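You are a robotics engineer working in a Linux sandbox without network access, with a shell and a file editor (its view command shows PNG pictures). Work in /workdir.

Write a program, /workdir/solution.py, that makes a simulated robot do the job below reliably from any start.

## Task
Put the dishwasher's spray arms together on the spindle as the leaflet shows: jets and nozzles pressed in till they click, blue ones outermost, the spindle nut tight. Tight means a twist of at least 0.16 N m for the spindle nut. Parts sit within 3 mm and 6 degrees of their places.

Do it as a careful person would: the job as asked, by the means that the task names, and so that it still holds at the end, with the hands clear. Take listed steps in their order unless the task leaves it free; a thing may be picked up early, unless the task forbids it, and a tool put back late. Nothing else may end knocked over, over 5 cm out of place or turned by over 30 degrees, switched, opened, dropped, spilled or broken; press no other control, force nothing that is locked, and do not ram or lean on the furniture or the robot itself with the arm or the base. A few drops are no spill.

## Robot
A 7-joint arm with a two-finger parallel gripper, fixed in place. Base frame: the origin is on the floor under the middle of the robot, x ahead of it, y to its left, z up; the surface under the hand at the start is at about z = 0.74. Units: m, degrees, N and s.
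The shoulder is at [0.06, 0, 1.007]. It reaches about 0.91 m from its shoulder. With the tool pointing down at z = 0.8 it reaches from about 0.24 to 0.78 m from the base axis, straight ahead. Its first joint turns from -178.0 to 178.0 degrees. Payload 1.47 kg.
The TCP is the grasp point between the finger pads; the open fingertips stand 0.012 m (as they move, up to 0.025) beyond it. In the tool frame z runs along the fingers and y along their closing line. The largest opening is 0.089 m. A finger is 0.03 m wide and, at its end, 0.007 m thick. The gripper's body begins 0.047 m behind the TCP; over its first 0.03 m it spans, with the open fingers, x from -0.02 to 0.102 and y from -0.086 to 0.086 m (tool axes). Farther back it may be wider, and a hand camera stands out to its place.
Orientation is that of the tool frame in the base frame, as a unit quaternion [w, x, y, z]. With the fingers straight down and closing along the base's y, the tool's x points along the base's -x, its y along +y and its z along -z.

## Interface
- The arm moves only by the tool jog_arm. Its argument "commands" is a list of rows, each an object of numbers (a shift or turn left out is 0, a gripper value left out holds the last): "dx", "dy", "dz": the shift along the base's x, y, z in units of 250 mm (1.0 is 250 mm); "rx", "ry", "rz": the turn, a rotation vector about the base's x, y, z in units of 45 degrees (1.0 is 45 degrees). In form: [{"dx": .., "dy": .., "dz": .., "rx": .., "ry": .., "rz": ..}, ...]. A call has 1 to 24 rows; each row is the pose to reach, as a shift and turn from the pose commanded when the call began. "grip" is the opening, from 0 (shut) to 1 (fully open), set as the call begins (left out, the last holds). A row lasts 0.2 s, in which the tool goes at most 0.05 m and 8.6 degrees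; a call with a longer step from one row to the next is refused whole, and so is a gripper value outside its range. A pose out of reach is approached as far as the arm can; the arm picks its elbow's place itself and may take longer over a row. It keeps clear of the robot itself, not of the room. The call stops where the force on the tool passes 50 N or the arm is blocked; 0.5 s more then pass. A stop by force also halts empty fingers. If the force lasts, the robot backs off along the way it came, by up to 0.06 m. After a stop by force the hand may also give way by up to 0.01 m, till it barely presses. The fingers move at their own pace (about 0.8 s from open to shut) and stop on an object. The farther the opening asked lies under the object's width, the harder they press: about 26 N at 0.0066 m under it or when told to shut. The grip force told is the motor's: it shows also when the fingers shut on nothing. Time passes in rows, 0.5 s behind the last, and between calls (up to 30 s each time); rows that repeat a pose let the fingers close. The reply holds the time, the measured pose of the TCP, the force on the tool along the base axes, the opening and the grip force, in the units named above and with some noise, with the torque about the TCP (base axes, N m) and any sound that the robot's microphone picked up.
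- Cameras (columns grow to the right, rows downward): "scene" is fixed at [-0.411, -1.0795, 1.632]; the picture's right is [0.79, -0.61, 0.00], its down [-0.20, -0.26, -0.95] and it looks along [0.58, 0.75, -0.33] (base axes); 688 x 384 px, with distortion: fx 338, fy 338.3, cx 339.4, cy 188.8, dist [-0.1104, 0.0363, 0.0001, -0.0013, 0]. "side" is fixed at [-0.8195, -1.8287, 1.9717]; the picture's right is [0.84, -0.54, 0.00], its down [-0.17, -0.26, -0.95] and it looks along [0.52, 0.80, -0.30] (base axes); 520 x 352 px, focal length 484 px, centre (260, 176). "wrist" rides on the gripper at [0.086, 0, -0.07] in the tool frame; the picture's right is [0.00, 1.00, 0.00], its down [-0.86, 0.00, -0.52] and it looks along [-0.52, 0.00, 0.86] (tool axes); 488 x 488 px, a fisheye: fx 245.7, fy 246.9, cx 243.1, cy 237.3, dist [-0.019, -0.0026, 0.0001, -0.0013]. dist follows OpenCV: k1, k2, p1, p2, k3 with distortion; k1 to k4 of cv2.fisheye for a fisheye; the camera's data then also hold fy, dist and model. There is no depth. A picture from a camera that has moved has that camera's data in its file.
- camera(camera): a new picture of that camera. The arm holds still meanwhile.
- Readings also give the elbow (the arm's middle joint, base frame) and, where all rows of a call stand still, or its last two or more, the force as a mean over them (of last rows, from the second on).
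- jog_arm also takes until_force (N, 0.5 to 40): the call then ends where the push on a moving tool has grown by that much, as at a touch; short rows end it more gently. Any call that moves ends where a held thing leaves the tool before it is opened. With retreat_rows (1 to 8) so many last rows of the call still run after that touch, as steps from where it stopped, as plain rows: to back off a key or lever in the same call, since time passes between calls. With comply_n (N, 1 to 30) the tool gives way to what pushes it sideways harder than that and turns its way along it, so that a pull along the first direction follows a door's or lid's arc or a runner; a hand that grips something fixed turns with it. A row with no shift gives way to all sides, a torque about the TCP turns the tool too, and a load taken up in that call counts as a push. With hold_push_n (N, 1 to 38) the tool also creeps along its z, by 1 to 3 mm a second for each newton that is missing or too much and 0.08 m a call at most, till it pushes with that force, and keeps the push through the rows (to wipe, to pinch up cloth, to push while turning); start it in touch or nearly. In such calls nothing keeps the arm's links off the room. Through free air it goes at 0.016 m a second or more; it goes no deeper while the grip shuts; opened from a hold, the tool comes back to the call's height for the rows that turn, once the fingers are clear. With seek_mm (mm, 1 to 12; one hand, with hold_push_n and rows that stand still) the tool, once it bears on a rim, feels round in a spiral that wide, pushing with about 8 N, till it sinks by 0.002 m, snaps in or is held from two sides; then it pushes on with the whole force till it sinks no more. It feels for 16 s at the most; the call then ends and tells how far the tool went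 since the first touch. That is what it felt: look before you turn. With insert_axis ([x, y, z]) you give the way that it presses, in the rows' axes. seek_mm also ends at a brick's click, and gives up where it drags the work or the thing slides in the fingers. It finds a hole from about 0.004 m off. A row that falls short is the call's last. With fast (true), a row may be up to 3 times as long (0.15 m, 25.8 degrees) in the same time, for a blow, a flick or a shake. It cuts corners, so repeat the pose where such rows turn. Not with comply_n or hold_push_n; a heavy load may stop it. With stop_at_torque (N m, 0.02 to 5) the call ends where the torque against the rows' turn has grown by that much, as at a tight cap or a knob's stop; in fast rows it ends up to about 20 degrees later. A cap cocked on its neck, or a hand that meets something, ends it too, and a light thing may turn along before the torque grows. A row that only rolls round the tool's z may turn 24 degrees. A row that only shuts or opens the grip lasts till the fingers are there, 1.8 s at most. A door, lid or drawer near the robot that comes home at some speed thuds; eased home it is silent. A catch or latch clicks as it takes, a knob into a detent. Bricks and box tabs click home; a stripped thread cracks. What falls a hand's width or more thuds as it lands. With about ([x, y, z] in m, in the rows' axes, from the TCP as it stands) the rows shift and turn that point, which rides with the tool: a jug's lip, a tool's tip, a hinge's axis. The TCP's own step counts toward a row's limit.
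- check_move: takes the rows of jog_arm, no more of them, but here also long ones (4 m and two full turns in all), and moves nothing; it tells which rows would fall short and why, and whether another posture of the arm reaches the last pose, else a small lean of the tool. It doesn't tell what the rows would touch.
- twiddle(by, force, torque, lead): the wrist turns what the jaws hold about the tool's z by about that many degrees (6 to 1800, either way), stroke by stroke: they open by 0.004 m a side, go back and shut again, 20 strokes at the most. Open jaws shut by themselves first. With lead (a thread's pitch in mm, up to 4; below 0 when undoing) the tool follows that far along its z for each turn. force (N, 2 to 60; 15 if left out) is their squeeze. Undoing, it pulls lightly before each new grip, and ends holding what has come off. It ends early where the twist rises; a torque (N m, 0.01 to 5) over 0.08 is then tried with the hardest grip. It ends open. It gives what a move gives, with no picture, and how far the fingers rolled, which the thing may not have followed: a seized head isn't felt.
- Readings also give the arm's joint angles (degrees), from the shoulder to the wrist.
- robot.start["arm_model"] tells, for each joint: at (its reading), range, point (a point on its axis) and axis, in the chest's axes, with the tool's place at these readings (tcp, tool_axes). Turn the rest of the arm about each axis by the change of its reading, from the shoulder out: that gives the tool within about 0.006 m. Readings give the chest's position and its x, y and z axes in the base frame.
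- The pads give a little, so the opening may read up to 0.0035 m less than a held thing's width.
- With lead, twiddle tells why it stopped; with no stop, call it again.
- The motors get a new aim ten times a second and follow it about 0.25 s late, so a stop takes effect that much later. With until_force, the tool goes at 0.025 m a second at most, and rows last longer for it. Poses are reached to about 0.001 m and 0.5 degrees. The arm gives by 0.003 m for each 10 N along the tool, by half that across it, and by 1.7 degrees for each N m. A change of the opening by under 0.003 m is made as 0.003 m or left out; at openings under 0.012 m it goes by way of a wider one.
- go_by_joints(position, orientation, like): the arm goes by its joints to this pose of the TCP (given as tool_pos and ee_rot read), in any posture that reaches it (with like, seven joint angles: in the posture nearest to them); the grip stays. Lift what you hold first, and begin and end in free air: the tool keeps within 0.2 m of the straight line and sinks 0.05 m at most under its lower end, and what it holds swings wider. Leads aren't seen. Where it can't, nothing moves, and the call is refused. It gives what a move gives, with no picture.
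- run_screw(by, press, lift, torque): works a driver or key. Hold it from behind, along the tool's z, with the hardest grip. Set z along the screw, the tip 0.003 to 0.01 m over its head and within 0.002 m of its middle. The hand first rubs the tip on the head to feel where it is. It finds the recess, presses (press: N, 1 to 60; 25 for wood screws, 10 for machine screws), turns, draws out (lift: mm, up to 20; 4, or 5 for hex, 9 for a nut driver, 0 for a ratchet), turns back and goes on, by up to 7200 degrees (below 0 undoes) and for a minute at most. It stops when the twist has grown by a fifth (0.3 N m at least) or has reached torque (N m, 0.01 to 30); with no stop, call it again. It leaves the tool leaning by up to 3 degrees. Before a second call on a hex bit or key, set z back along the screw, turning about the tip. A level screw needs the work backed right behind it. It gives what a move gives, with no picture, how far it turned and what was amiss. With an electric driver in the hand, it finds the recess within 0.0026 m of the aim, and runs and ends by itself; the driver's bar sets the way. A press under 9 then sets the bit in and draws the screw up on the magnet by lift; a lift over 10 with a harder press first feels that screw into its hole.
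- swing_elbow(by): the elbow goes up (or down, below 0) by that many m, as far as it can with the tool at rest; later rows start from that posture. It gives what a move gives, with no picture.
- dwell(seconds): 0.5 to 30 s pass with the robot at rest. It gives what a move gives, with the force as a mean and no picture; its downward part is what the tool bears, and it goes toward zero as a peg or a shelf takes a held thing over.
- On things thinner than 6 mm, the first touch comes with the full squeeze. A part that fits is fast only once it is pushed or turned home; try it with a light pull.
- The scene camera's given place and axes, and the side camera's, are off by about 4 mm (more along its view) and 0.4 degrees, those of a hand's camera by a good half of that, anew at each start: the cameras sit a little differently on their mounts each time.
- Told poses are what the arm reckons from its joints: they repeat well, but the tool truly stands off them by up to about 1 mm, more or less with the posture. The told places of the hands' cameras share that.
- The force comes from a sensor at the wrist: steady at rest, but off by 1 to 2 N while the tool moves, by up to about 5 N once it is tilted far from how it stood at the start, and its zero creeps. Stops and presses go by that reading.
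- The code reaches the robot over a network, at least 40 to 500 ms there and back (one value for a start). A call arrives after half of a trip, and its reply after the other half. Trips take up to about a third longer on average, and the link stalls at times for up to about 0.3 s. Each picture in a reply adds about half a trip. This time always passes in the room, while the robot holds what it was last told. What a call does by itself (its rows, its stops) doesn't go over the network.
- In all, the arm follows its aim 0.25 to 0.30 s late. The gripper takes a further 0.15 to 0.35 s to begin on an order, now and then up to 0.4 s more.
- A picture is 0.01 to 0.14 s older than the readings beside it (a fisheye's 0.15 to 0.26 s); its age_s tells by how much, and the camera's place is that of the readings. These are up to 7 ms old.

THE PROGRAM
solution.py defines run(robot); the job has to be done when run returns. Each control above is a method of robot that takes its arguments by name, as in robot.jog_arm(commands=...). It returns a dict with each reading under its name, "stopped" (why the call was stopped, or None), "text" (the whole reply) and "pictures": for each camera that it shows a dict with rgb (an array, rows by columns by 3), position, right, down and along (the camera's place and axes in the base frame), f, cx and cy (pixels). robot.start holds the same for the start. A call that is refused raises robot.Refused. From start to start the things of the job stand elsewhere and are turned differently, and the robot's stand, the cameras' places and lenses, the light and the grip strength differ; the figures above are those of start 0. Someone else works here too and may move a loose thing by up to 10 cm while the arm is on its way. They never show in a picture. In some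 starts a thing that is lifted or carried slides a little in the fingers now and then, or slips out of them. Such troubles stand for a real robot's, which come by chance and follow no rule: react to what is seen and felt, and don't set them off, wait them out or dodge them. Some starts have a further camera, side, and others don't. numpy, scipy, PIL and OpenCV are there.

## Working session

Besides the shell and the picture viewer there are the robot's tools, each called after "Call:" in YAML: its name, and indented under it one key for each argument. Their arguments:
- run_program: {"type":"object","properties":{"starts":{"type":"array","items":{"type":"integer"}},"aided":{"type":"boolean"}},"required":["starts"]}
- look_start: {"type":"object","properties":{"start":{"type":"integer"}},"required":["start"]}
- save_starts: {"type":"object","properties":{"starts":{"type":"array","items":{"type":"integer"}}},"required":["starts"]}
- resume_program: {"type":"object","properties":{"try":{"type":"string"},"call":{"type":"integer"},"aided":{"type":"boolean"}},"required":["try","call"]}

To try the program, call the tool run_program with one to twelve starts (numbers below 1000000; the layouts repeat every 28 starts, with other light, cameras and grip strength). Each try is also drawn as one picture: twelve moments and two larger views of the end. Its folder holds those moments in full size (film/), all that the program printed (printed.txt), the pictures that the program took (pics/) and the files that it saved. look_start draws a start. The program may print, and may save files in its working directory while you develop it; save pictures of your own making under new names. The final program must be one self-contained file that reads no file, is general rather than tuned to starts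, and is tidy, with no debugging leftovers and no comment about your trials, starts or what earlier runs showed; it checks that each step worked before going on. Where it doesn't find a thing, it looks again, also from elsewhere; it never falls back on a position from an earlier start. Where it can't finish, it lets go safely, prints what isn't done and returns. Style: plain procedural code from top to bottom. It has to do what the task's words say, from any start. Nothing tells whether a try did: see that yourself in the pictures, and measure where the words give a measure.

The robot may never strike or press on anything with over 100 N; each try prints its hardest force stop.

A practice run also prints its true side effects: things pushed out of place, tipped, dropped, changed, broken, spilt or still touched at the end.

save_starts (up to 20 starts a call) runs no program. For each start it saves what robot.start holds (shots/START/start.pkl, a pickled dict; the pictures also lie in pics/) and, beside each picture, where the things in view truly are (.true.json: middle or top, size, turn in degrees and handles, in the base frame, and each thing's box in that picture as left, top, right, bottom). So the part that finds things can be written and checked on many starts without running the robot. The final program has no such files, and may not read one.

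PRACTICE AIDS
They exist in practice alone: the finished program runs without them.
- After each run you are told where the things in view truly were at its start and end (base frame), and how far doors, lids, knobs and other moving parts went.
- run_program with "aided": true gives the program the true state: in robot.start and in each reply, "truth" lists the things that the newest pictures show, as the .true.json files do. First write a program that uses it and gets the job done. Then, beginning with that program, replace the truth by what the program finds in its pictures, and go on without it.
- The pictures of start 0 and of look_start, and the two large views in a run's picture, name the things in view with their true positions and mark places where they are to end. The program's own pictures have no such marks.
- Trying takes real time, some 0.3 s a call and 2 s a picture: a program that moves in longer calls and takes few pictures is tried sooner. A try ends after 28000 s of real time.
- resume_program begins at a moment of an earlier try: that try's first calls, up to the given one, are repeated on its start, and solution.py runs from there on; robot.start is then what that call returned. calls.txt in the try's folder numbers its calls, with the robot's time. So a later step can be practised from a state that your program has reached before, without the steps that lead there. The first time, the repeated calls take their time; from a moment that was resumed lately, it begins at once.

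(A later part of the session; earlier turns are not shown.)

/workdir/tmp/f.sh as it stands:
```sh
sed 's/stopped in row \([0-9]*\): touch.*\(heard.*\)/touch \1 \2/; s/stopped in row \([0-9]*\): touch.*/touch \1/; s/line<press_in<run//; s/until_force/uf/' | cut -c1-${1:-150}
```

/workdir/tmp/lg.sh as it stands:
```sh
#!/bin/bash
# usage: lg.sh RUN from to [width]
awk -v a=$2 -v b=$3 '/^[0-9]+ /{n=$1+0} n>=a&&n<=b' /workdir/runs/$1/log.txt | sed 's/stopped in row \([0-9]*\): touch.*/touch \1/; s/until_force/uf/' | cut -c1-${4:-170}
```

```bash
cd /workdir; tmp/lg.sh 028_start16 425 660 200 | grep -v "by_joints\|<travel" | tmp/f.sh 190 | head -230
```

```text
425 745s line<lower<enter {'uf': 5} [666.  -51.7 871.8] e[ 0.7  0.  20.7] F[-3.1, -2.5, 6.8] w14.8 touch 6
    high 11.67
426 PIC look<tip_from<enter cpu 142
    held nozzle [0.63 0.63 0.33 0.3  0.23 0.39 0.27 0.42 0.41 0.37 0.34 0.24 0.63 0.65 0.33 0.31 0.31 0.36 0.26 0.2 ] [-0.01  0.14 -0.03] [ 0.    0.09 -0.46] at [-17.68  -0.09  19.72] [100. 
    true-est (tool) [-0.4 -0.5 -1. ] tilt true 6 est 5.9
    arm narrow arm 0.60 [-1.64 -0.07  1.27] 55.00 [-4.58 -1.14]
    tip [-4.52 -1.07  0.16] axis [ 1.35 -0.88 57.28]
    deck 4.48 1.21
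427 748s slide<enter<set_in {'hold_push_n': 4, 'insert_axis': [0, 0, -1]} [667.  -47.3 875.9] e F[-3.3, -2.9, 5.1] w14.8  
428 750s slide<enter<set_in {'hold_push_n': 4, 'insert_axis': [0, 0, -1]} [667.5 -46.4 877.1] e F[-3.1, -2.8, 4.9] w14.8  
429 751s slide<enter<set_in {'hold_push_n': 4, 'insert_axis': [0, 0, -1]} [668.3 -47.2 878. ] e F[-3.0, -2.9, 4.7] w14.8  
430 752s slide<enter<set_in {'hold_push_n': 4, 'insert_axis': [0, 0, -1]} [667.8 -48.2 879. ] e F[-2.9, -3.0, 5.0] w14.8  
431 753s slide<enter<set_in  [667.7 -48.2 879. ] e F[-3.1, -3.0, 5.0] w14.8  
432 756s line<lower<enter {'uf': 5} [667.6 -48.5 871.8] e[-0.1 -0.3  4.8] F[-3.2, -2.9, 6.3] w14.8 touch 8
433 PIC look<tip_from<enter cpu 142
    held nozzle [0.72 0.72 0.3  0.29 0.26 0.4  0.31 0.32 0.41 0.3  0.24 0.23 0.71 0.72 0.4  0.3  0.34 0.23 0.14 0.29] [ 0.09 -0.12  0.09] [-0.   -0.07  0.52] at [-17.7   -0.22  19.89] [99.99
    true-est (tool) [-0.5  0.  -1.8] tilt true 6 est 5.3
    arm narrow arm 0.62 [-1.74 -0.09  1.41] 51.69 [-3.99 -0.81]
    tip [-0.52  2.72 -0.17] axis [ 1.29 -0.14 57.29]
434 773s seek<enter<set_in {'hold_push_n': 8, 'seek_mm': 3, 'insert_axis': [0, 0, -1]} [668.1 -48.8 868.5] e F[-4.3, -3.7, 13.3] w14.8  ['the tool went since the first touch: [0.0007, 0.0001
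435 PIC look<tip_from<enter cpu 143
    held nozzle [0.42 0.68 0.3  0.23 0.23 0.46 0.34 0.28 0.4  0.35 0.29 0.23 0.41 0.64 0.33 0.69 0.37 0.39 0.26 0.27] [ 0.11 -0.11  0.07] [-0.01 -7.22  0.35] at [-17.59  -0.33  19.96] [99.08
    true-est (tool) [ 0.6 -0.7 -2.2] tilt true 12 est 9.0
    arm narrow arm 0.63 [-1.21 -1.24  1.59] 54.64 [-5.62 -2.96]
    tip [ 0.54  0.64 -1.41] axis [ 1.2  -8.81 56.61]
436 775s line<set_in<press_in  [668.3 -46.9 884.8] e[ 0.2  1.9 -4.8] F[-3.2, -2.8, 5.0] w14.8  
437 776s line<set_in<press_in  [668.6 -47.9 889.8] e[0.5 0.9 0.2] F[-3.2, -2.6, 5.0] w14.8  
441 PIC look<carry<set_in cpu 143
    held nozzle [0.59 0.73 0.5  0.37 0.2  0.31 0.25 0.16 0.31 0.24 0.21 0.2  0.59 0.73 0.36 0.38 0.3  0.29 0.38 0.28] [-0.3   0.17 -0.38] [ 0.06 -4.42 -0.28] at [-17.89  -0.15  19.58] [97.75
    true-est (tool) [ 1.1 -0.5 -2.9] tilt true 3 est 4.4
445 PIC look<carry<set_in cpu 144
    held nozzle [0.75 0.76 0.35 0.35 0.24 0.26 0.25 0.19 0.29 0.19 0.12 0.13 0.65 0.74 0.43 0.41 0.35 0.32 0.31 0.41] [0.07 0.16 0.04] [ 0.07  0.11 -0.32] at [-17.82   0.01  19.62] [97.8   0
    true-est (tool) [ 1.1 -0.4 -2.6] tilt true 2 est 0.4
    arm narrow arm 0.68 [-0.76  0.13  0.23] 55.46 [-0.03 -0.31]
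446 785s line<enter<set_in  [662.4 -50.  877.2] e[-0.3  0.1  0.5] F[-3.1, -3.1, 5.3] w14.8  
447 787s line<lower<enter {'uf': 5} [663.2 -49.3 866.7] e[ 0.5  0.8 19.7] F[-2.7, -2.7, 7.1] w14.8 touch 6
    high 10.63
448 PIC look<tip_from<enter cpu 144
    held nozzle [0.68 0.69 0.4  0.34 0.26 0.39 0.28 0.24 0.43 0.26 0.15 0.18 0.61 0.69 0.35 0.32 0.31 0.23 0.28 0.33] [-0.02 -0.04 -0.06] [-0.03 -0.19  0.16] at [-17.85  -0.04  19.56] [97.73
    true-est (tool) [ 1.3 -0.3 -3. ] tilt true 6 est 5.4
    arm narrow arm 0.64 [-1.26 -0.49  1.42] 54.97 [-4.46 -1.67]
    tip [-3.09  0.24 -1.05] axis [ 0.97 -1.94 57.26]
    deck 3.37 1.59
449 790s slide<enter<set_in {'hold_push_n': 4, 'insert_axis': [0, 0, -1]} [665.6 -47.7 870.5] e F[-3.1, -3.0, 5.6] w14.8  
450 791s slide<enter<set_in {'hold_push_n': 4, 'insert_axis': [0, 0, -1]} [667.3 -47.5 872.8] e F[-2.9, -3.1, 5.2] w14.8  
451 793s slide<enter<set_in {'hold_push_n': 4, 'insert_axis': [0, 0, -1]} [666.4 -47.  873.6] e F[-2.5, -3.4, 5.0] w14.8  
452 794s slide<enter<set_in  [665.9 -47.7 874.9] e F[-2.7, -3.2, 5.2] w14.8  
453 796s line<lower<enter {'uf': 5} [666.4 -47.3 863.6] e[0.5 0.4 0.7] F[-2.0, -1.1, 8.4] w14.8  
454 PIC look<tip_from<enter cpu 144
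    held nozzle [0.69 0.78 0.32 0.31 0.23 0.35 0.41 0.23 0.44 0.28 0.14 0.18 0.77 0.47 0.37 0.42 0.33 0.28 0.29 0.35] [0.09 0.03 0.13] [ 0.19  1.16 -0.91] at [-16.38  -0.    18.6 ] [98.14 -0
    true-est (tool) [-0.3 -0.6 -1.3] tilt true 6 est 6.0
    arm narrow arm 0.68 [-1.49 -0.49  1.18] 54.78 [-4.67 -1.02]
    tip [ 0.35 -0.13 -2.11] axis [ 1.24  0.2  57.29]
455 808s seek<enter<set_in {'hold_push_n': 8, 'seek_mm': 3, 'insert_axis': [0, 0, -1]} [665.3 -46.7 859.2] e F[-2.8, -2.0, 7.9] w14.8 stopped in row 2: it sank and bears again, or is held fr
456 PIC look<tip_from<enter cpu 145
    held nozzle [0.5  0.54 0.34 0.24 0.19 0.42 0.33 0.26 0.35 0.25 0.18 0.19 0.57 0.48 0.37 0.37 0.42 0.26 0.23 0.25] [0.1  0.15 0.1 ] [ 0.08  0.47 -0.39] at [-16.28   0.15  18.7 ] [98.29 -1
    true-est (tool) [-0.5 -0.7 -1.4] tilt true 6 est 6.4
    arm narrow arm 0.62 [-1.21 -0.9   1.45] 55.52 [-4.64 -1.53]
    tip [ 0.13 -0.01 -6.16] axis [ 1.03  1.34 57.27]
457 810s line<lower<set_in {'uf': 4} [665.7 -46.9 859. ] e[ 0.4 -0.2 29.8] F[-2.5, -2.3, 7.9] w14.8 touch 4
458 811s line<set_in<press_in  [665.1 -48.5 860.2] e[-0.2  0.2  0.6] F[-2.9, -2.0, 8.4] w14.8  
459 812s grip<let_go<set_in  [665.5 -47.1 859.5] e[ 0.2  1.6 -0.1] F[-2.7, -1.0, 7.8] w23.2  
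460 813s line<set_in<press_in  [664.2 -49.2 888.6] e[-1.1 -0.5 -1. ] F[-3.1, -2.9, 5.3] w23.6  
461 815s grip<push_home<press_in  [664.3 -48.8 888.8] e[-1.  -0.1 -0.8] F[-3.2, -3.0, 5.3] w0.0  
467 PIC look<push_home<press_in cpu 146
    arm narrow arm 0.79 [-1.5  -0.11 -0.3 ] 55.55 [ 0.35 -0.19]
468 826s line<push_home<press_in  [686.7 -53.3 897. ] e[-0.1  0.   0.5] F[0.6, 0.3, 0.0] w0.0  
469 830s line<lower<push_home {'uf': 22} [690.4 -53.8 879.9] e[ 3.6 -0.5 28.4] F[-0.9, 0.2, 3.3] w0.0 touch 20
470 832s line<push_home<press_in  [691.  -53.  890.8] e[ 0.6  0.8 -1.9] F[0.3, 0.3, -0.4] w0.0  
471 833s line<push_home<press_in  [690.4 -54.2 892.9] e[ 0.  -0.4  0.2] F[0.4, 0.2, -0.1] w0.0  
472 834s line<push_home<press_in  [690.3 -54.5 918.2] e[-0.1 -0.3  0.3] F[0.3, 0.2, 0.1] w0.0  
    STEP ('nozzle', 'narrow arm', array([-0.06,  0.  ,  0.01]))
    TAKE nozzle [635.55 288.46 747.36] axis [ 0.62 -0.79  0.  ] tool [ 0. -0. -1.] total 1.83 False
473 836s grip<take<fetch  [690.2 -54.5 917.7] e[-0.2 -0.3 -0.2] F[0.4, 0.1, 0.0] w28.8  
476 PIC look<take<fetch cpu 146
477 842s line<take<fetch  [645.2 276.8 800.9] e[-0.5  0.1 -0.1] F[0.1, 0.0, 0.2] w28.8  
478 845s line<take<fetch {'uf': 5} [645.8 276.9 766.1] e[0.1 0.2 0.1] F[0.4, 0.1, 0.2] w28.8  
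479 PIC look<take<fetch cpu 147
    beside 0.81 [-0.23 -0.3   0.03] 1.18
480 846s grip<take<fetch  [645.8 276.8 765.9] e[ 0.1  0.1 -0.1] F[0.4, 0.2, 0.1] w14.8  
481 847s line<take<fetch  [646.3 276.6 796.2] e[ 0.6 -0.1  0.2] F[0.2, 0.3, 0.0] w14.8  
485 PIC look<carry<set_in cpu 147
    held nozzle [0.75 0.76 0.32 0.26 0.33 0.27 0.22 0.27 0.26 0.22 0.17 0.19 0.77 0.75 0.29 0.35 0.32 0.35 0.3  0.26] [-0.03 -0.09 -0.04] [-0.    0.45  0.15] at [-16.52  -0.09  18.37] [100. 
    true-est (tool) [-0.  -0.6 -0.6] tilt true 1 est 0.5
    arm narrow arm 0.90 [-1.88 -0.07  0.08] 51.56 [-0.29 -0.13]
486 856s line<enter<set_in  [ 603.9 -136.7  880. ] e[-0.1 -0.1 -0.3] F[-2.6, -1.5, 2.1] w14.8  
487 857s line<lower<enter {'uf': 5} [ 604.9 -136.6  870.1] e[ 0.9  0.  19.9] F[-2.3, -1.9, 4.0] w14.8 touch 7
    high 10.88
488 PIC look<tip_from<enter cpu 148
    held nozzle [0.67 0.71 0.33 0.38 0.33 0.35 0.28 0.35 0.34 0.3  0.41 0.31 0.69 0.67 0.36 0.36 0.33 0.36 0.4  0.29] [ 0.17 -0.01  0.15] [-0.    0.61  0.1 ] at [-16.35  -0.09  18.53] [100. 
    true-est (tool) [ 0.1 -0.4 -1.4] tilt true 5 est 5.6
    arm narrow arm 0.92 [-1.39  0.83  0.78] 52.99 [ 4.3  -0.61]
    tip [-4.43 -0.12 -0.23] axis [-1.29  0.15 57.29]
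    deck 4.49 0.65
489 860s slide<enter<set_in {'hold_push_n': 4, 'insert_axis': [0, 0, -1]} [ 600.8 -141.   869.2] e F[-1.9, -1.2, 2.8] w14.8  
490 862s slide<enter<set_in {'hold_push_n': 4, 'insert_axis': [0, 0, -1]} [ 602.6 -140.8  868.5] e F[-3.6, -3.1, 3.3] w14.8  
491 863s slide<enter<set_in  [ 601.7 -140.3  868.7] e F[-2.9, -2.4, 3.1] w14.8  
492 864s line<lower<enter {'uf': 5} [ 602.4 -140.5  865. ] e[ 0.7 -0.2  8.3] F[-2.2, -1.6, 3.1] w14.8 touch 5
493 PIC look<tip_from<enter cpu 148
    held nozzle [0.62 0.64 0.37 0.34 0.31 0.41 0.34 0.38 0.41 0.24 0.36 0.34 0.65 0.51 0.33 0.46 0.27 0.21 0.41 0.25] [0.16 0.07 0.15] [-0.    0.29 -0.23] at [-15.87  -0.03  18.41] [100.    
    true-est (tool) [-0.3 -0.8 -0.9] tilt true 6 est 5.2
    arm narrow arm 0.91 [-1.34  0.82  0.84] 52.51 [ 4.31 -0.45]
    tip [ 0.69  0.49 -4.56] axis [-0.87  0.37 57.29]
494 866s line<lower<set_in {'uf': 4} [ 601.9 -140.2  864.8] e[-0.5  0.3 29.8] F[-1.8, -1.4, 3.5] w14.8 touch 3
495 867s line<set_in<press_in  [ 603.5 -138.2  864.3] e[ 0.3 -0.3  1.3] F[-1.5, -1.5, 5.4] w14.8  
496 868s grip<let_go<set_in  [ 603.  -138.7  862.9] e[-0.2 -0.8 -0.1] F[-2.5, -1.3, 2.4] w23.6  
497 869s line<set_in<press_in  [ 602.9 -138.1  892.6] e[-0.3 -0.2 -0.4] F[-2.4, -1.5, 2.5] w23.6  
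498 871s grip<push_home<press_in  [ 602.9 -138.1  892.5] e[-0.3 -0.2 -0.5] F[-2.5, -1.5, 2.5] w0.0  
502 PIC look<push_home<press_in cpu 148
    arm narrow arm 0.67 [-1.4  -0.45  0.07] 51.60 [ 0.32 -0.01]
503 877s line<push_home<press_in  [ 610.2 -157.6  896.6] e[-0.1 -0.   0.5] F[0.1, -0.2, 0.7] w0.0  
504 882s line<lower<push_home {'uf': 22} [ 612.5 -162.   879.7] e[ 2.2 -4.4 28.6] F[-1.1, 0.1, 5.1] w0.0 touch 19
505 883s line<push_home<press_in  [ 613.3 -162.3  890.4] e[ 0.8 -0.3 -2.1] F[0.1, -0.4, 0.8] w0.0  
506 884s line<push_home<press_in  [ 612.4 -161.6  892.1] e[-0.1  0.4 -0.4] F[0.1, -0.5, 0.8] w0.0  
507 885s line<push_home<press_in  [ 612.2 -161.1  917.1] e[-0.2  0.5  0. ] F[0.0, -0.4, 0.6] w0.0  
    STEP ('nozzle', 'narrow arm', array([0.12, 0.  , 0.01]))
    TAKE nozzle [685.77 293.34 747.43] axis [ 0.8  -0.6   0.01] tool [ 0. -0. -1.] total 0.78 False
508 887s grip<take<fetch  [ 612.1 -161.2  916.7] e[-0.3  0.4 -0.4] F[-0.1, -0.2, 0.8] w28.8  
512 PIC look<take<fetch cpu 149
513 893s line<take<fetch  [697.2 284.9 800.8] e[-0.4  0.  -0.2] F[0.2, 0.1, 0.7] w28.8  
514 895s line<take<fetch {'uf': 5} [697.4 285.2 766.3] e[-0.2  0.3  0.3] F[0.4, 0.2, 0.6] w28.8  
515 PIC look<take<fetch cpu 149
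    beside 0.84 [ 0.24 -0.73  0.96] 2.08
516 896s line<take<fetch  [697.7 283.6 766.1] e[ 0.2 -0.1  0.1] F[0.3, 0.0, 0.5] w28.8  
517 898s grip<take<fetch  [697.7 283.6 766.1] e[ 0.2 -0.1  0.1] F[0.4, -0.1, 0.4] w15.2  
518 899s line<take<fetch  [697.4 283.8 797.3] e[-0.1  0.1  1.3] F[0.0, 0.0, 0.5] w15.2  
522 PIC look<carry<set_in cpu 150
    held nozzle [0.79 0.78 0.3  0.38 0.4  0.31 0.22 0.22 0.35 0.29 0.15 0.19 0.81 0.76 0.32 0.34 0.28 0.35 0.35 0.26] [ 0.13 -0.14  0.16] [-0.    0.19  0.54] at [-16.66  -0.14  17.88] [100. 
    true-est (tool) [-1.9 -0.1 -0. ] tilt true 1 est 0.5
    arm narrow arm 0.73 [-1.02  0.38  0.16] 56.17 [-0.17 -0.29]
523 906s line<enter<set_in  [715.  14. 879.] e[-0.1  0.2  0.6] F[-1.6, -0.8, 1.4] w14.8  
524 908s line<lower<enter {'uf': 5} [715.8  13.6 863.5] e[ 0.7 -0.2 21.2] F[-1.6, -0.7, 3.6] w14.8 touch 9
    high 12.14
525 PIC look<tip_from<enter cpu 150
    held nozzle [0.69 0.7  0.3  0.35 0.34 0.36 0.24 0.18 0.38 0.32 0.22 0.2  0.74 0.66 0.3  0.34 0.28 0.3  0.3  0.34] [0.02 0.02 0.02] [-0.    0.04 -0.29] at [-16.64  -0.12  17.9 ] [100.    
    true-est (tool) [-1.5  0.2 -1.1] tilt true 6 est 5.5
    arm narrow arm 0.64 [-0.4   0.43  1.09] 55.47 [-6.23 -0.61]
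    tip [-5.28  1.    3.19] axis [-0.74 -0.44 57.29]
    deck 6.94 1.09
526 912s slide<enter<set_in {'hold_push_n': 4, 'insert_axis': [0, 0, -1]} [717.4  17.6 862.6] e F[-3.7, -4.6, 3.5] w14.8  
527 914s slide<enter<set_in {'hold_push_n': 4, 'insert_axis': [0, 0, -1]} [719.7  19.8 861.8] e F[-4.2, -4.4, 3.7] w14.8  
528 915s slide<enter<set_in {'hold_push_n': 4, 'insert_axis': [0, 0, -1]} [719.2  20.7 861.8] e F[-4.3, -5.0, 4.0] w14.8  
529 916s slide<enter<set_in {'hold_push_n': 4, 'insert_axis': [0, 0, -1]} [718.9  20.7 861.5] e F[-3.9, -4.1, 3.7] w14.8  
530 917s slide<enter<set_in  [718.8  20.5 861.4] e F[-2.7, -2.4, 3.9] w14.8  
531 919s line<lower<enter {'uf': 5} [718.5  20.3 858.5] e[-0.3 -0.2  9.1] F[-2.5, -1.8, 4.4] w14.8 touch 7
532 PIC look<tip_from<enter cpu 150
    held nozzle [0.32 0.49 0.3  0.31 0.4  0.36 0.3  0.25 0.42 0.28 0.21 0.26 0.61 0.34 0.62 0.36 0.38 0.46 0.25 0.43] [0.56 0.06 2.3 ] [-0.01 13.85 -0.09] at [-19.32  -0.07  22.81] [ 97.09  
    true-est (tool) [ 1.9  0.2 -4. ] tilt true 19 est 18.6
    arm narrow arm 0.58 [-0.11  0.35  0.97] 55.82 [-4.44 -0.78]
    tip [-2.74 -3.27 -7.07] axis [10.75  9.63 55.45]
533 922s line<set_in<press_in  [718.3  20.9 888.3] e[-0.2  0.6 -1.3] F[-1.6, -1.2, 0.9] w14.8  
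537 PIC look<carry<set_in cpu 151
    held nozzle [0.64 0.64 0.6  0.27 0.33 0.34 0.32 0.41 0.7  0.3  0.17 0.25 0.74 0.45 0.31 0.52 0.21 0.5  0.42 0.35] [ 0.06 -0.02  0.05] [0.   0.18 0.02] at [-19.26  -0.09  22.86] [ 97.01  
    true-est (tool) [ 1.2  0.3 -3.8] tilt true 1 est 0.4
    arm narrow arm 0.73 [-1.52 -0.78  0.37] 55.30 [-0.04 -0.21]
538 927s line<enter<set_in  [715.9  11.7 885.5] e[-0.6 -0.1 -0.5] F[-1.3, -0.7, 0.2] w14.8  
539 930s line<lower<enter {'uf': 5} [716.7  11.9 867.6] e[ 0.2  0.1 17.7] F[-1.7, -0.6, 2.8] w14.8 touch 10
    high 8.67
540 PIC look<tip_from<enter cpu 152
    held nozzle [0.63 0.63 0.62 0.28 0.28 0.3  0.36 0.45 0.67 0.31 0.28 0.26 0.62 0.65 0.28 0.32 0.34 0.33 0.32 0.27] [-0.13  0.07 -0.16] [-0.02 -0.53 -0.09] at [-19.39  -0.02  22.7 ] [ 97.2
    true-est (tool) [ 1.3  0.1 -4.1] tilt true 6 est 5.3
    arm narrow arm 0.65 [-0.56  0.47  1.1 ] 54.75 [-6.33 -0.46]
    tip [-6.07  1.22 -0.3 ] axis [-1.06 -0.74 57.29]
    deck 5.96 1.48
541 933s slide<enter<set_in {'hold_push_n': 4, 'insert_axis': [0, 0, -1]} [720.6  13.5 866.2] e F[-3.8, -3.4, 3.5] w14.8  
542 935s slide<enter<set_in {'hold_push_n': 4, 'insert_axis': [0, 0, -1]} [720.4  13.9 866. ] e F[-5.0, -5.6, 3.6] w14.8  
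543 937s slide<enter<set_in {'hold_push_n': 4, 'insert_axis': [0, 0, -1]} [721.2  16.6 865.3] e F[-5.3, -5.6, 4.0] w14.8  
544 938s slide<enter<set_in  [720.9  16.3 865.8] e F[-2.1, -1.5, 3.0] w14.8  
545 940s line<lower<enter {'uf': 5} [721.2  14.9 862.1] e[ 0.3 -1.4  8.3] F[-2.9, -1.6, 4.1] w14.8 touch 6
546 PIC look<tip_from<enter cpu 152
    held nozzle [0.45 0.55 0.43 0.22 0.19 0.32 0.34 0.44 0.39 0.38 0.31 0.33 0.71 0.27 0.75 0.35 0.36 0.37 0.34 0.39] [ 1.17 -0.23  2.27] [ 0.06 16.6   0.14] at [-18.03  -0.25  24.81] [ 86.4
    true-est (tool) [ 0.6  0.  -5. ] tilt true 16 est 20.8
    arm narrow arm 0.68 [-0.17  0.34  1.14] 53.67 [-6.68 -0.85]
    tip [-4.08 -2.42 -3.17] axis [ 9.25 12.2  55.22]
547 958s seek<enter<set_in {'hold_push_n': 8, 'seek_mm': 3, 'insert_axis': [0, 0, -1]} [720.9  15.1 858.5] e F[-2.5, -1.1, 8.6] w14.8  ['the tool went since the first touch: [0.0003, 0.0, -0
548 PIC look<tip_from<enter cpu 153
    held nozzle [0.74 0.74 0.68 0.19 0.25 0.34 0.34 0.36 0.73 0.73 0.3  0.35 0.75 0.66 0.31 0.42 0.29 0.39 0.41 0.4 ] [-0.03 -0.   -0.03] [ 0.13 -0.08  0.22] at [-18.07  -0.25  24.78] [ 86.5
    true-est (tool) [ 1.3  0.2 -4.9] tilt true 16 est 20.5
    arm narrow arm 0.63 [-0.27  0.23  1.01] 55.00 [-5.02 -1.65]
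    tip [ -3.95  -4.1  -10.41] axis [11.19 10.51 55.2 ]
549 960s line<set_in<press_in  [720.   15.6 889.4] e[-0.9  0.5 -4.6] F[-1.7, -0.2, 0.1] w14.8  
550 961s line<set_in<press_in  [721.   14.7 893.4] e[ 0.1 -0.4 -0.6] F[-1.6, -0.2, 0.2] w14.8  
554 PIC look<carry<set_in cpu 153
    held nozzle [0.74 0.75 0.75 0.7  0.36 0.46 0.43 0.38 0.73 0.8  0.45 0.45 0.77 0.74 0.46 0.47 0.44 0.51 0.52 0.39] [0.15 0.03 0.18] [-0.01  0.01 -0.02] at [-17.91  -0.22  24.96] [ 86.55  
    true-est (tool) [ 1.2  0.2 -5. ] tilt true 7 est 0.1
    arm narrow arm 0.74 [-1.26 -0.69  0.2 ] 55.14 [-0.3  -0.12]
555 967s line<enter<set_in  [719.    7.5 889.8] e[ 0.4  0.2 -0.2] F[-1.4, 0.1, -0.1] w14.8  
556 969s line<lower<enter {'uf': 5} [719.2   6.6 870.9] e[ 0.6 -0.7 16.9] F[-1.6, -0.3, 2.5] w14.8 touch 10
    high 7.97
557 PIC look<tip_from<enter cpu 154
    held nozzle [0.69 0.74 0.69 0.4  0.4  0.64 0.32 0.47 0.65 0.69 0.41 0.37 0.63 0.7  0.41 0.43 0.4  0.47 0.42 0.46] [ 0.   -0.04  0.01] [ 0.09 -0.01  0.15] at [-17.91  -0.26  24.97] [ 86.5
    true-est (tool) [ 0.6  0.3 -4.7] tilt true 5 est 5.6
    arm narrow arm 0.58 [-0.55  0.27  1.12] 54.49 [-6.27  0.12]
    tip [-6.19  0.24 -1.07] axis [-0.72  0.66 57.29]
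    deck 6.02 0.76
558 973s slide<enter<set_in {'hold_push_n': 4, 'insert_axis': [0, 0, -1]} [721.3   8.5 868.6] e F[-4.7, -4.3, 3.7] w14.8  
559 975s slide<enter<set_in {'hold_push_n': 4, 'insert_axis': [0, 0, -1]} [723.4  10.9 868.4] e F[-4.9, -4.4, 3.7] w15.2  
560 976s slide<enter<set_in {'hold_push_n': 4, 'insert_axis': [0, 0, -1]} [723.1  11.1 868.3] e F[-4.7, -4.4, 4.0] w15.2  
561 978s slide<enter<set_in  [722.   11.4 868.2] e F[-2.2, -1.0, 3.5] w14.8  
562 979s line<lower<enter {'uf': 5} [721.9  10.4 867.2] e[-0.1 -1.  11. ] F[-2.8, -1.5, 2.6] w14.8 touch 4
563 PIC look<tip_from<enter cpu 154
    held nozzle [0.37 0.38 0.68 0.61 0.49 0.46 0.26 0.33 0.39 0.43 0.46 0.34 0.65 0.45 0.51 0.45 0.4  0.41 0.49 0.45] [ 0.03 -0.06  0.33] [-0.12  9.89 -0.17] at [-17.13  -0.31  24.61] [ 76.6
    true-est (tool) [ 1.   0.1 -3.7] tilt true 13 est 14.5
    arm narrow arm 0.64 [-0.24  0.23  1.11] 54.62 [-6.56 -0.95]
    tip [-2.69 -1.09 -2.68] axis [ 5.71  6.6  56.63]
564 997s seek<enter<set_in {'hold_push_n': 8, 'seek_mm': 3, 'insert_axis': [0, 0, -1]} [721.3   9.9 860.3] e F[-3.7, -1.2, 8.6] w14.8  ['the tool went since the first touch: [-0.001, -0.0002
565 PIC look<tip_from<enter cpu 155
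    held nozzle [0.61 0.61 0.58 0.38 0.26 0.44 0.43 0.25 0.69 0.8  0.75 0.73 0.61 0.76 0.46 0.42 0.45 0.52 0.43 0.44] [-0.45  0.13 -0.85] [-0.02 -4.71 -0.02] at [-17.58  -0.18  23.77] [ 81.6
    true-est (tool) [ 1.2  0.6 -2.7] tilt true 13 est 10.6
    arm narrow arm 0.58 [-0.69 -0.33  1.16] 55.19 [-4.5  -0.81]
    tip [ -0.88  -1.05 -13.99] axis [ 4.95  3.86 56.95]
566 999s line<lower<set_in {'uf': 4} [721.6   9.9 861.5] e[ 0.3  0.  31.2] F[-2.3, -1.1, 4.5] w14.8 touch 4
567 1000s line<set_in<press_in  [718.9   5.3 872.5] e[-0.9  0.9 -2.6] F[-0.6, 1.7, 0.2] w14.8  
568 1001s line<set_in<press_in  [720.6   3.8 876.2] e[ 0.8 -0.6  1.1] F[-0.1, 2.1, 0.4] w14.8  
569 1002s grip<let_go<set_in  [719.6   3.3 875.3] e[-0.2 -1.1  0.2] F[-1.3, 0.1, -0.1] w22.4  
570 1003s line<set_in<press_in  [720.1   3.7 905.7] e[ 0.3 -0.7  0.6] F[-1.5, 0.4, 0.3] w22.4  
571 1005s grip<push_home<press_in  [719.5   2.8 905.4] e[-0.3 -1.6  0.3] F[-1.7, 0.4, 0.0] w0.0  
574 PIC look<push_home<press_in cpu 155
    arm narrow arm 0.59 [-0.71 -0.03  0.08] 55.40 [ 0.25 -0.26]
575 1009s line<push_home<press_in  [719.7  13.2 885.8] e[-0.8  0.1 -0.3] F[-2.0, -0.5, 1.2] w0.0  
576 1014s line<lower<push_home {'uf': 22} [723.7  10.3 861.8] e[ 3.2 -2.8 20.7] F[-2.6, -0.2, 7.0] w0.0 touch 24
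577 1016s line<push_home<press_in  [723.3  11.6 876.5] e[-0.4  1.3 -4.4] F[-1.6, -0.5, 1.3] w0.0  
578 1017s line<push_home<press_in  [723.9   9.7 881. ] e[ 0.2 -0.6  0.1] F[-1.5, -0.4, 1.2] w0.0  
579 1018s line<push_home<press_in  [723.7   9.  906.8] e[-0.2 -0.7  0.8] F[-1.7, -0.5, 1.0] w0.0  
    STEP ('nozzle', 'narrow arm', array([-0.12,  0.  ,  0.01]))
    TAKE nozzle [721.64 235.97 747.47] axis [-0.37 -0.93 -0.01] tool [-0. -0. -1.] total 0.16 False
580 1020s grip<take<move_aside  [723.7   8.9 906.5] e[-0.2 -0.8  0.5] F[-1.7, -0.6, 1.0] w28.8  
583 PIC look<take<move_aside cpu 156
584 1026s line<take<move_aside  [718.8 231.  801.1] e[-0.1  0.1  0.1] F[0.4, 0.3, 0.4] w28.8  
585 1028s line<take<move_aside {'uf': 5} [718.7 230.8 765.7] e[-0.2 -0.1 -0.3] F[0.0, 0.3, 0.2] w28.8  
```

```bash
cd /workdir; for r in 028_start13 028_start18 028_start23 028_start16; do echo == $r; grep -A0 "line<enter\|slide<\|lower<enter\|  tip \|  deck \|seek<" runs/$r/log.txt | awk '/line<enter/{hold=$0; n=0; next} /lower<enter/&&hold{h2=$0; next} /tip/&&hold{print hold; print h2; hold=""} {if(!hold)print}' | sed "s/{'hold_push_n.*}//; s/<enter<set_in//; s/<set_in//; s/stopped in row.*//; s/{'until_force': 5}//" | cut -c1-100; done | awk 'NR<=150'
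```

```text
== 028_start13
304 537s line  [662.4 -48.2 879.9] e[ 0.1 -0.2  0.2] F[-0.6, 0.5, 1.8] w14.4  
305 539s line<lower<enter  [662.8 -48.9 870.3] e[ 0.5 -0.9 20.3] F[-0.7, 1.1, 3.1] w14.4 
    tip [-4.6   0.28  0.15] axis [ 0.49 -0.32 57.3 ]
    deck 4.56 0.55
307 542s slide  [664.6 -44.4 869.2] e F[-1.4, -0.8, 3.7] w14.4  
308 544s slide  [665.3 -44.7 869.1] e F[-1.9, -1.5, 3.3] w14.4  
309 545s slide  [664.4 -44.6 868.8] e F[-1.9, -1.2, 4.5] w14.4  
310 547s line<lower<enter  [664.8 -45.3 864.8] e[ 0.4 -0.7  8. ] F[-1.9, -1.6, 4.3] w14.4 
--
    tip [-0.07  0.56 -4.88] axis [ 0.65 -0.09 57.3 ]
--
341 594s line  [ 607.6 -138.6  879.9] e[-0.   0.6 -1. ] F[-2.0, 1.0, 1.3] w14.9  
342 596s line<lower<enter  [ 608.5 -139.5  870.7] e[ 0.9 -0.3 20.3] F[-1.6, 0.7, 2.4] w14.9 
    tip [-3.33 -0.05  0.09] axis [-0.26  0.23 57.3 ]
    deck 3.29 0.33
344 599s slide  [ 605.7 -141.4  869.9] e F[-1.2, 2.0, 2.3] w14.9  
345 600s slide  [ 606.5 -142.3  869.3] e F[-0.7, 2.8, 3.8] w14.9  
346 601s slide  [ 606.  -141.7  869.3] e F[-1.1, 2.4, 3.8] w14.9  
347 603s line<lower<enter  [ 606.3 -141.6  864.9] e[0.3 0.1 7.6] F[-0.8, 1.4, 3.9] w14.9 
--
    tip [ 0.34  0.09 -5.27] axis [ 0.04  1.18 57.29]
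--
379 649s line  [708.2  22.1 879.3] e[-0.  -0.1 -0.2] F[-2.2, 1.1, 0.0] w14.9  
380 651s line<lower<enter  [709.3  22.2 861.2] e[ 1.1 -0.  17.8] F[-1.4, 1.4, 2.2] w14.9 
    tip [-2.65 -0.14 -2.05] axis [ 0.39  0.26 57.3 ]
    deck 1.52 0.97
382 653s slide  [709.8  22.3 860.5] e F[-2.0, 0.9, 3.5] w14.9  
383 655s slide  [711.   22.9 859.5] e F[-3.6, -1.2, 2.5] w14.9  
384 656s slide  [710.   23.4 858.8] e F[-2.5, 0.6, 2.4] w14.9  
385 658s line<lower<enter  [710.2  22.7 855.1] e[ 0.2 -0.7  8.3] F[-2.5, 0.4, 3.2] w14.9 
--
    tip [ 0.07  0.12 -5.03] axis [-0.16  0.74 57.29]
--
428 723s line  [ 578.6 -227.6  879.1] e[-0.2 -0.2 -0.2] F[-0.2, 2.1, 1.5] w14.4  
429 725s line<lower<enter  [ 579.3 -227.1  860.9] e[ 0.5  0.3 19.2] F[0.1, 1.8, 4.0] w14.4 
    tip [-6.19 -0.44 -2.44] axis [-1.79 -0.06 57.27]
    deck 4.02 0.41
431 728s slide  [ 576.9 -230.2  860.6] e F[1.1, 4.0, 3.5] w14.9  
432 730s slide  [ 577.7 -230.8  860.4] e F[0.9, 4.3, 3.8] w14.4  
433 731s slide  [ 577.7 -230.8  860.4] e F[1.0, 4.3, 3.8] w14.4  
434 732s slide  [ 576.9 -230.2  860.4] e F[1.9, 5.4, 4.2] w14.4  
435 733s slide  [ 577.  -230.1  860.1] e F[1.5, 4.3, 4.3] w14.4  
436 735s line<lower<enter  [ 577.7 -230.3  854.6] e[ 0.7 -0.2  6.5] F[0.3, 3.1, 5.1] w14.4 
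--
    tip [-0.05  0.32 -5.35] axis [-0.77  1.08 57.28]
== 028_start18
65 134s seek<thread_on<run  [ 647.3 -108.2  804.7] e F[-1.3, 0.1, 0.9] w36.0 
--
165 386s seek<thread_on<run  [649.2 -84.5 814. ] e F[2.7, -1.2, 1.7] w36.0  ['the tool went since th
--
368 789s line  [660.7 -49.6 879.8] e[ 0.2 -0.6  0.2] F[1.2, 1.7, -1.2] w14.8  
369 792s line<lower<enter  [660.8 -49.7 868.8] e[ 0.3 -0.7 18.9] F[1.3, 1.3, 0.4] w14.8 
    tip [-4.9  -0.54 -0.63] axis [ 0.36 -0.58 57.3 ]
    deck 4.98 0.48
371 796s slide  [662.5 -47.1 868.4] e F[-0.1, -0.6, 3.2] w14.8  
372 798s slide  [663.  -45.3 866.3] e F[-0.3, -1.0, 3.1] w14.8  
373 799s slide  [663.5 -45.7 865.9] e F[-0.3, -1.3, 3.1] w14.8  
374 801s slide  [663.6 -45.5 865.7] e F[-0.4, -1.3, 3.2] w14.8  
375 802s slide  [662.8 -45.7 865.3] e F[1.2, 1.0, 2.6] w14.8  
376 804s line<lower<enter  [663.4 -46.5 862.7] e[ 0.6 -0.8  9.4] F[1.1, 1.5, 2.1] w14.8 
--
    tip [-0.36  0.27 -5.72] axis [ 0.31 -0.79 57.29]
--
402 850s line  [ 603.4 -146.4  880. ] e[0.  0.2 0.4] F[1.5, 1.9, -1.7] w14.8  
403 852s line<lower<enter  [ 603.6 -147.7  870.1] e[ 0.2 -1.1 20.2] F[1.6, 1.9, -0.1] w14.8 
    tip [-4.5   0.16  0.49] axis [-1.17 -0.66 57.28]
    deck 4.50 0.62
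405 856s slide  [ 602.9 -149.2  869.4] e F[2.7, 4.4, 4.3] w14.8  
406 858s slide  [ 600.8 -151.5  868. ] e F[3.0, 4.7, 3.8] w14.8  
407 860s slide  [ 600.6 -150.8  867. ] e F[1.8, 2.5, 1.8] w14.8  
408 862s line<lower<enter  [ 601.1 -150.9  864.3] e[ 0.5 -0.1  9.3] F[1.6, 1.8, 0.3] w14.8 
--
    tip [-0.04 -0.29 -5.14] axis [-0.97 -0.06 57.29]
--
432 913s line  [705.   20.5 878.2] e[-0.7 -0.  -0.1] F[2.1, 1.9, -2.1] w14.8  
433 916s line<lower<enter  [705.7  20.4 861.8] e[-0.  -0.1 19.6] F[1.9, 2.0, -0.1] w14.8 
    tip [-4.49  0.17 -0.26] axis [ 0.05  0.14 57.3 ]
    deck 4.32 0.54
435 920s slide  [708.1  21.7 859.7] e F[0.7, -0.5, 3.4] w14.8  
436 922s slide  [708.2  23.4 857.3] e F[0.3, -1.1, 3.3] w14.8  
437 923s slide  [708.2  23.  856.3] e F[2.0, 1.9, 2.8] w14.8  
438 925s line<lower<enter  [708.8  22.3 854.3] e[ 0.6 -0.7 10. ] F[2.7, 2.0, 2.2] w14.8 
--
    tip [-0.49 -0.1  -5.86] axis [-0.48  0.03 57.3 ]
--
473 1011s line  [ 581.  -229.4  881.6] e[-0.2 -0.1  0.4] F[-1.4, 0.0, 0.4] w14.8  
474 1014s line<lower<enter  [ 581.7 -229.7  862.8] e[ 0.5 -0.4 20.4] F[-1.4, -0.1, 3.2] w14.8 
    tip [-3.87  0.41 -0.4 ] axis [-0.23  0.73 57.29]
    deck 3.52 0.58
476 1017s slide  [ 579.3 -231.   862.4] e F[-0.5, 1.5, 3.3] w14.8  
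477 1019s slide  [ 579.7 -232.7  861.3] e F[0.5, 3.2, 2.5] w14.8  
478 1020s slide  [ 579.  -232.2  860.6] e F[-0.9, 0.7, 2.9] w14.8  
479 1023s line<lower<enter  [ 579.9 -232.3  856.2] e[ 0.9 -0.1  7.6] F[-1.3, 0.0, 3.7] w14.8 
--
    tip [ 0.01  0.28 -5.56] axis [ 1.07  1.04 57.28]
== 028_start23
290 525s line  [663.7   6.2 880.2] e[-0.  -0.1  0.7] F[-0.9, -0.3, 3.4] w14.8  
291 526s line<lower<enter  [664.3   6.1 870.4] e[ 0.6 -0.2 20.7] F[-0.7, -0.4, 4.8] w14.8 
    tip [-3.8  -0.48  0.85] axis [ 0.15  1.02 57.29]
    deck 3.80 1.13
293 529s slide  [665.2  10.3 871.2] e F[-0.8, -0.2, 3.7] w14.8  
294 530s slide  [665.2  10.3 871.3] e F[-0.8, -0.3, 3.8] w14.8  
295 532s line<lower<enter  [665.   10.1 866.4] e[-0.2 -0.2  7.1] F[-1.0, -0.4, 3.7] w14.8 
--
    tip [ 0.   -0.32 -3.86] axis [ 0.86  0.4  57.29]
--
316 568s line  [609.1 -87.8 880.1] e[ 0.2 -0.1  0.2] F[-0.6, 1.1, 1.9] w14.8  
317 570s line<lower<enter  [609.4 -88.1 871.4] e[ 0.5 -0.4 21.4] F[-0.7, 1.1, 3.5] w14.8 
    tip [-3.94  0.23  0.54] axis [-0.92  0.58 57.29]
    deck 3.79 0.63
319 572s slide  [606.1 -91.  871. ] e F[-0.4, 1.6, 2.6] w14.8  
320 574s slide  [606.9 -91.4 869.7] e F[-0.7, 1.6, 3.7] w14.8  
321 575s slide  [606.2 -91.  869.7] e F[-0.7, 1.2, 2.9] w14.8  
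322 577s line<lower<enter  [606.8 -90.9 867. ] e[0.6 0.1 9.3] F[-0.6, 1.3, 2.6] w14.8 
--
    tip [ 0.55 -0.15 -4.32] axis [-0.98  0.18 57.29]
--
359 635s line  [706.6  69.4 878.1] e[ 0.3 -0.4 -0. ] F[-0.7, 1.7, 1.7] w14.8  
360 638s line<lower<enter  [706.8  69.3 862.4] e[ 0.5 -0.5 20.3] F[-0.4, 1.1, 3.7] w14.8 
    tip [-4.67 -0.88  0.39] axis [ 0.    0.35 57.3 ]
    deck 4.86 1.19
362 641s slide  [707.5  74.1 861.6] e F[-2.0, -0.7, 3.6] w14.8  
363 642s slide  [708.7  73.6 861.6] e F[-2.6, -1.7, 4.2] w14.8  
364 644s slide  [708.7  73.6 861.9] e F[-2.9, -2.0, 3.6] w14.8  
365 645s slide  [708.   74.1 861.8] e F[-2.8, -2.0, 3.7] w14.8  
366 646s slide  [707.5  74.2 862.1] e F[-2.1, -0.9, 3.3] w14.8  
367 648s line<lower<enter  [707.9  73.6 859.1] e[ 0.4 -0.6  9. ] F[-1.3, 0.3, 4.4] w14.8 
--
    tip [-0.47 -0.87 -2.7 ] axis [-0.68  0.4  57.29]
--
375 657s line  [704.7  71.3 878.2] e[-0.1  0.6  0.2] F[-0.7, 1.7, 1.8] w14.8  
376 659s line<lower<enter  [705.6  70.3 861.6] e[ 0.8 -0.4 19.7] F[-0.6, 1.5, 4.4] w14.8 
    tip [-5.22 -0.31 -0.35] axis [ 0.16  0.08 57.3 ]
    deck 4.99 0.48
378 662s slide  [707.5  74.3 861.1] e F[-2.1, -0.4, 3.3] w14.8  
379 664s slide  [708.4  73.7 861.2] e F[-2.8, -1.5, 3.8] w14.8  
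380 665s slide  [707.9  74.1 861.2] e F[-2.8, -2.0, 3.8] w14.8  
381 667s slide  [707.7  74.5 860.7] e F[-3.5, -3.0, 4.1] w14.8  
382 668s slide  [706.9  74.6 860.9] e F[-1.7, 0.1, 4.4] w14.8  
383 670s line<lower<enter  [707.1  73.8 855.8] e[ 0.2 -0.8  6.9] F[-1.4, 0.4, 5.0] w14.8 
--
    tip [-0.5  -0.56 -5.01] axis [-0.56 -0.33 57.3 ]
== 028_start16
37 70s seek<thread_on<run  [ 648.1 -110.2  804.1] e F[-1.0, -1.6, 3.6] w35.2 
--
154 292s seek<thread_on<run  [ 650.5 -113.8  815.2] e F[0.9, -0.9, -0.7] w36.0 
--
409 724s line  [663.2 -49.6 879.5] e[ 0.3 -0.1 -0.1] F[-3.3, -2.9, 4.9] w14.8  
410 726s line<lower<enter  [663.8 -49.6 872.3] e[ 0.9 -0.1 22.5] F[-2.8, -2.5, 6.6] w14.8 
```

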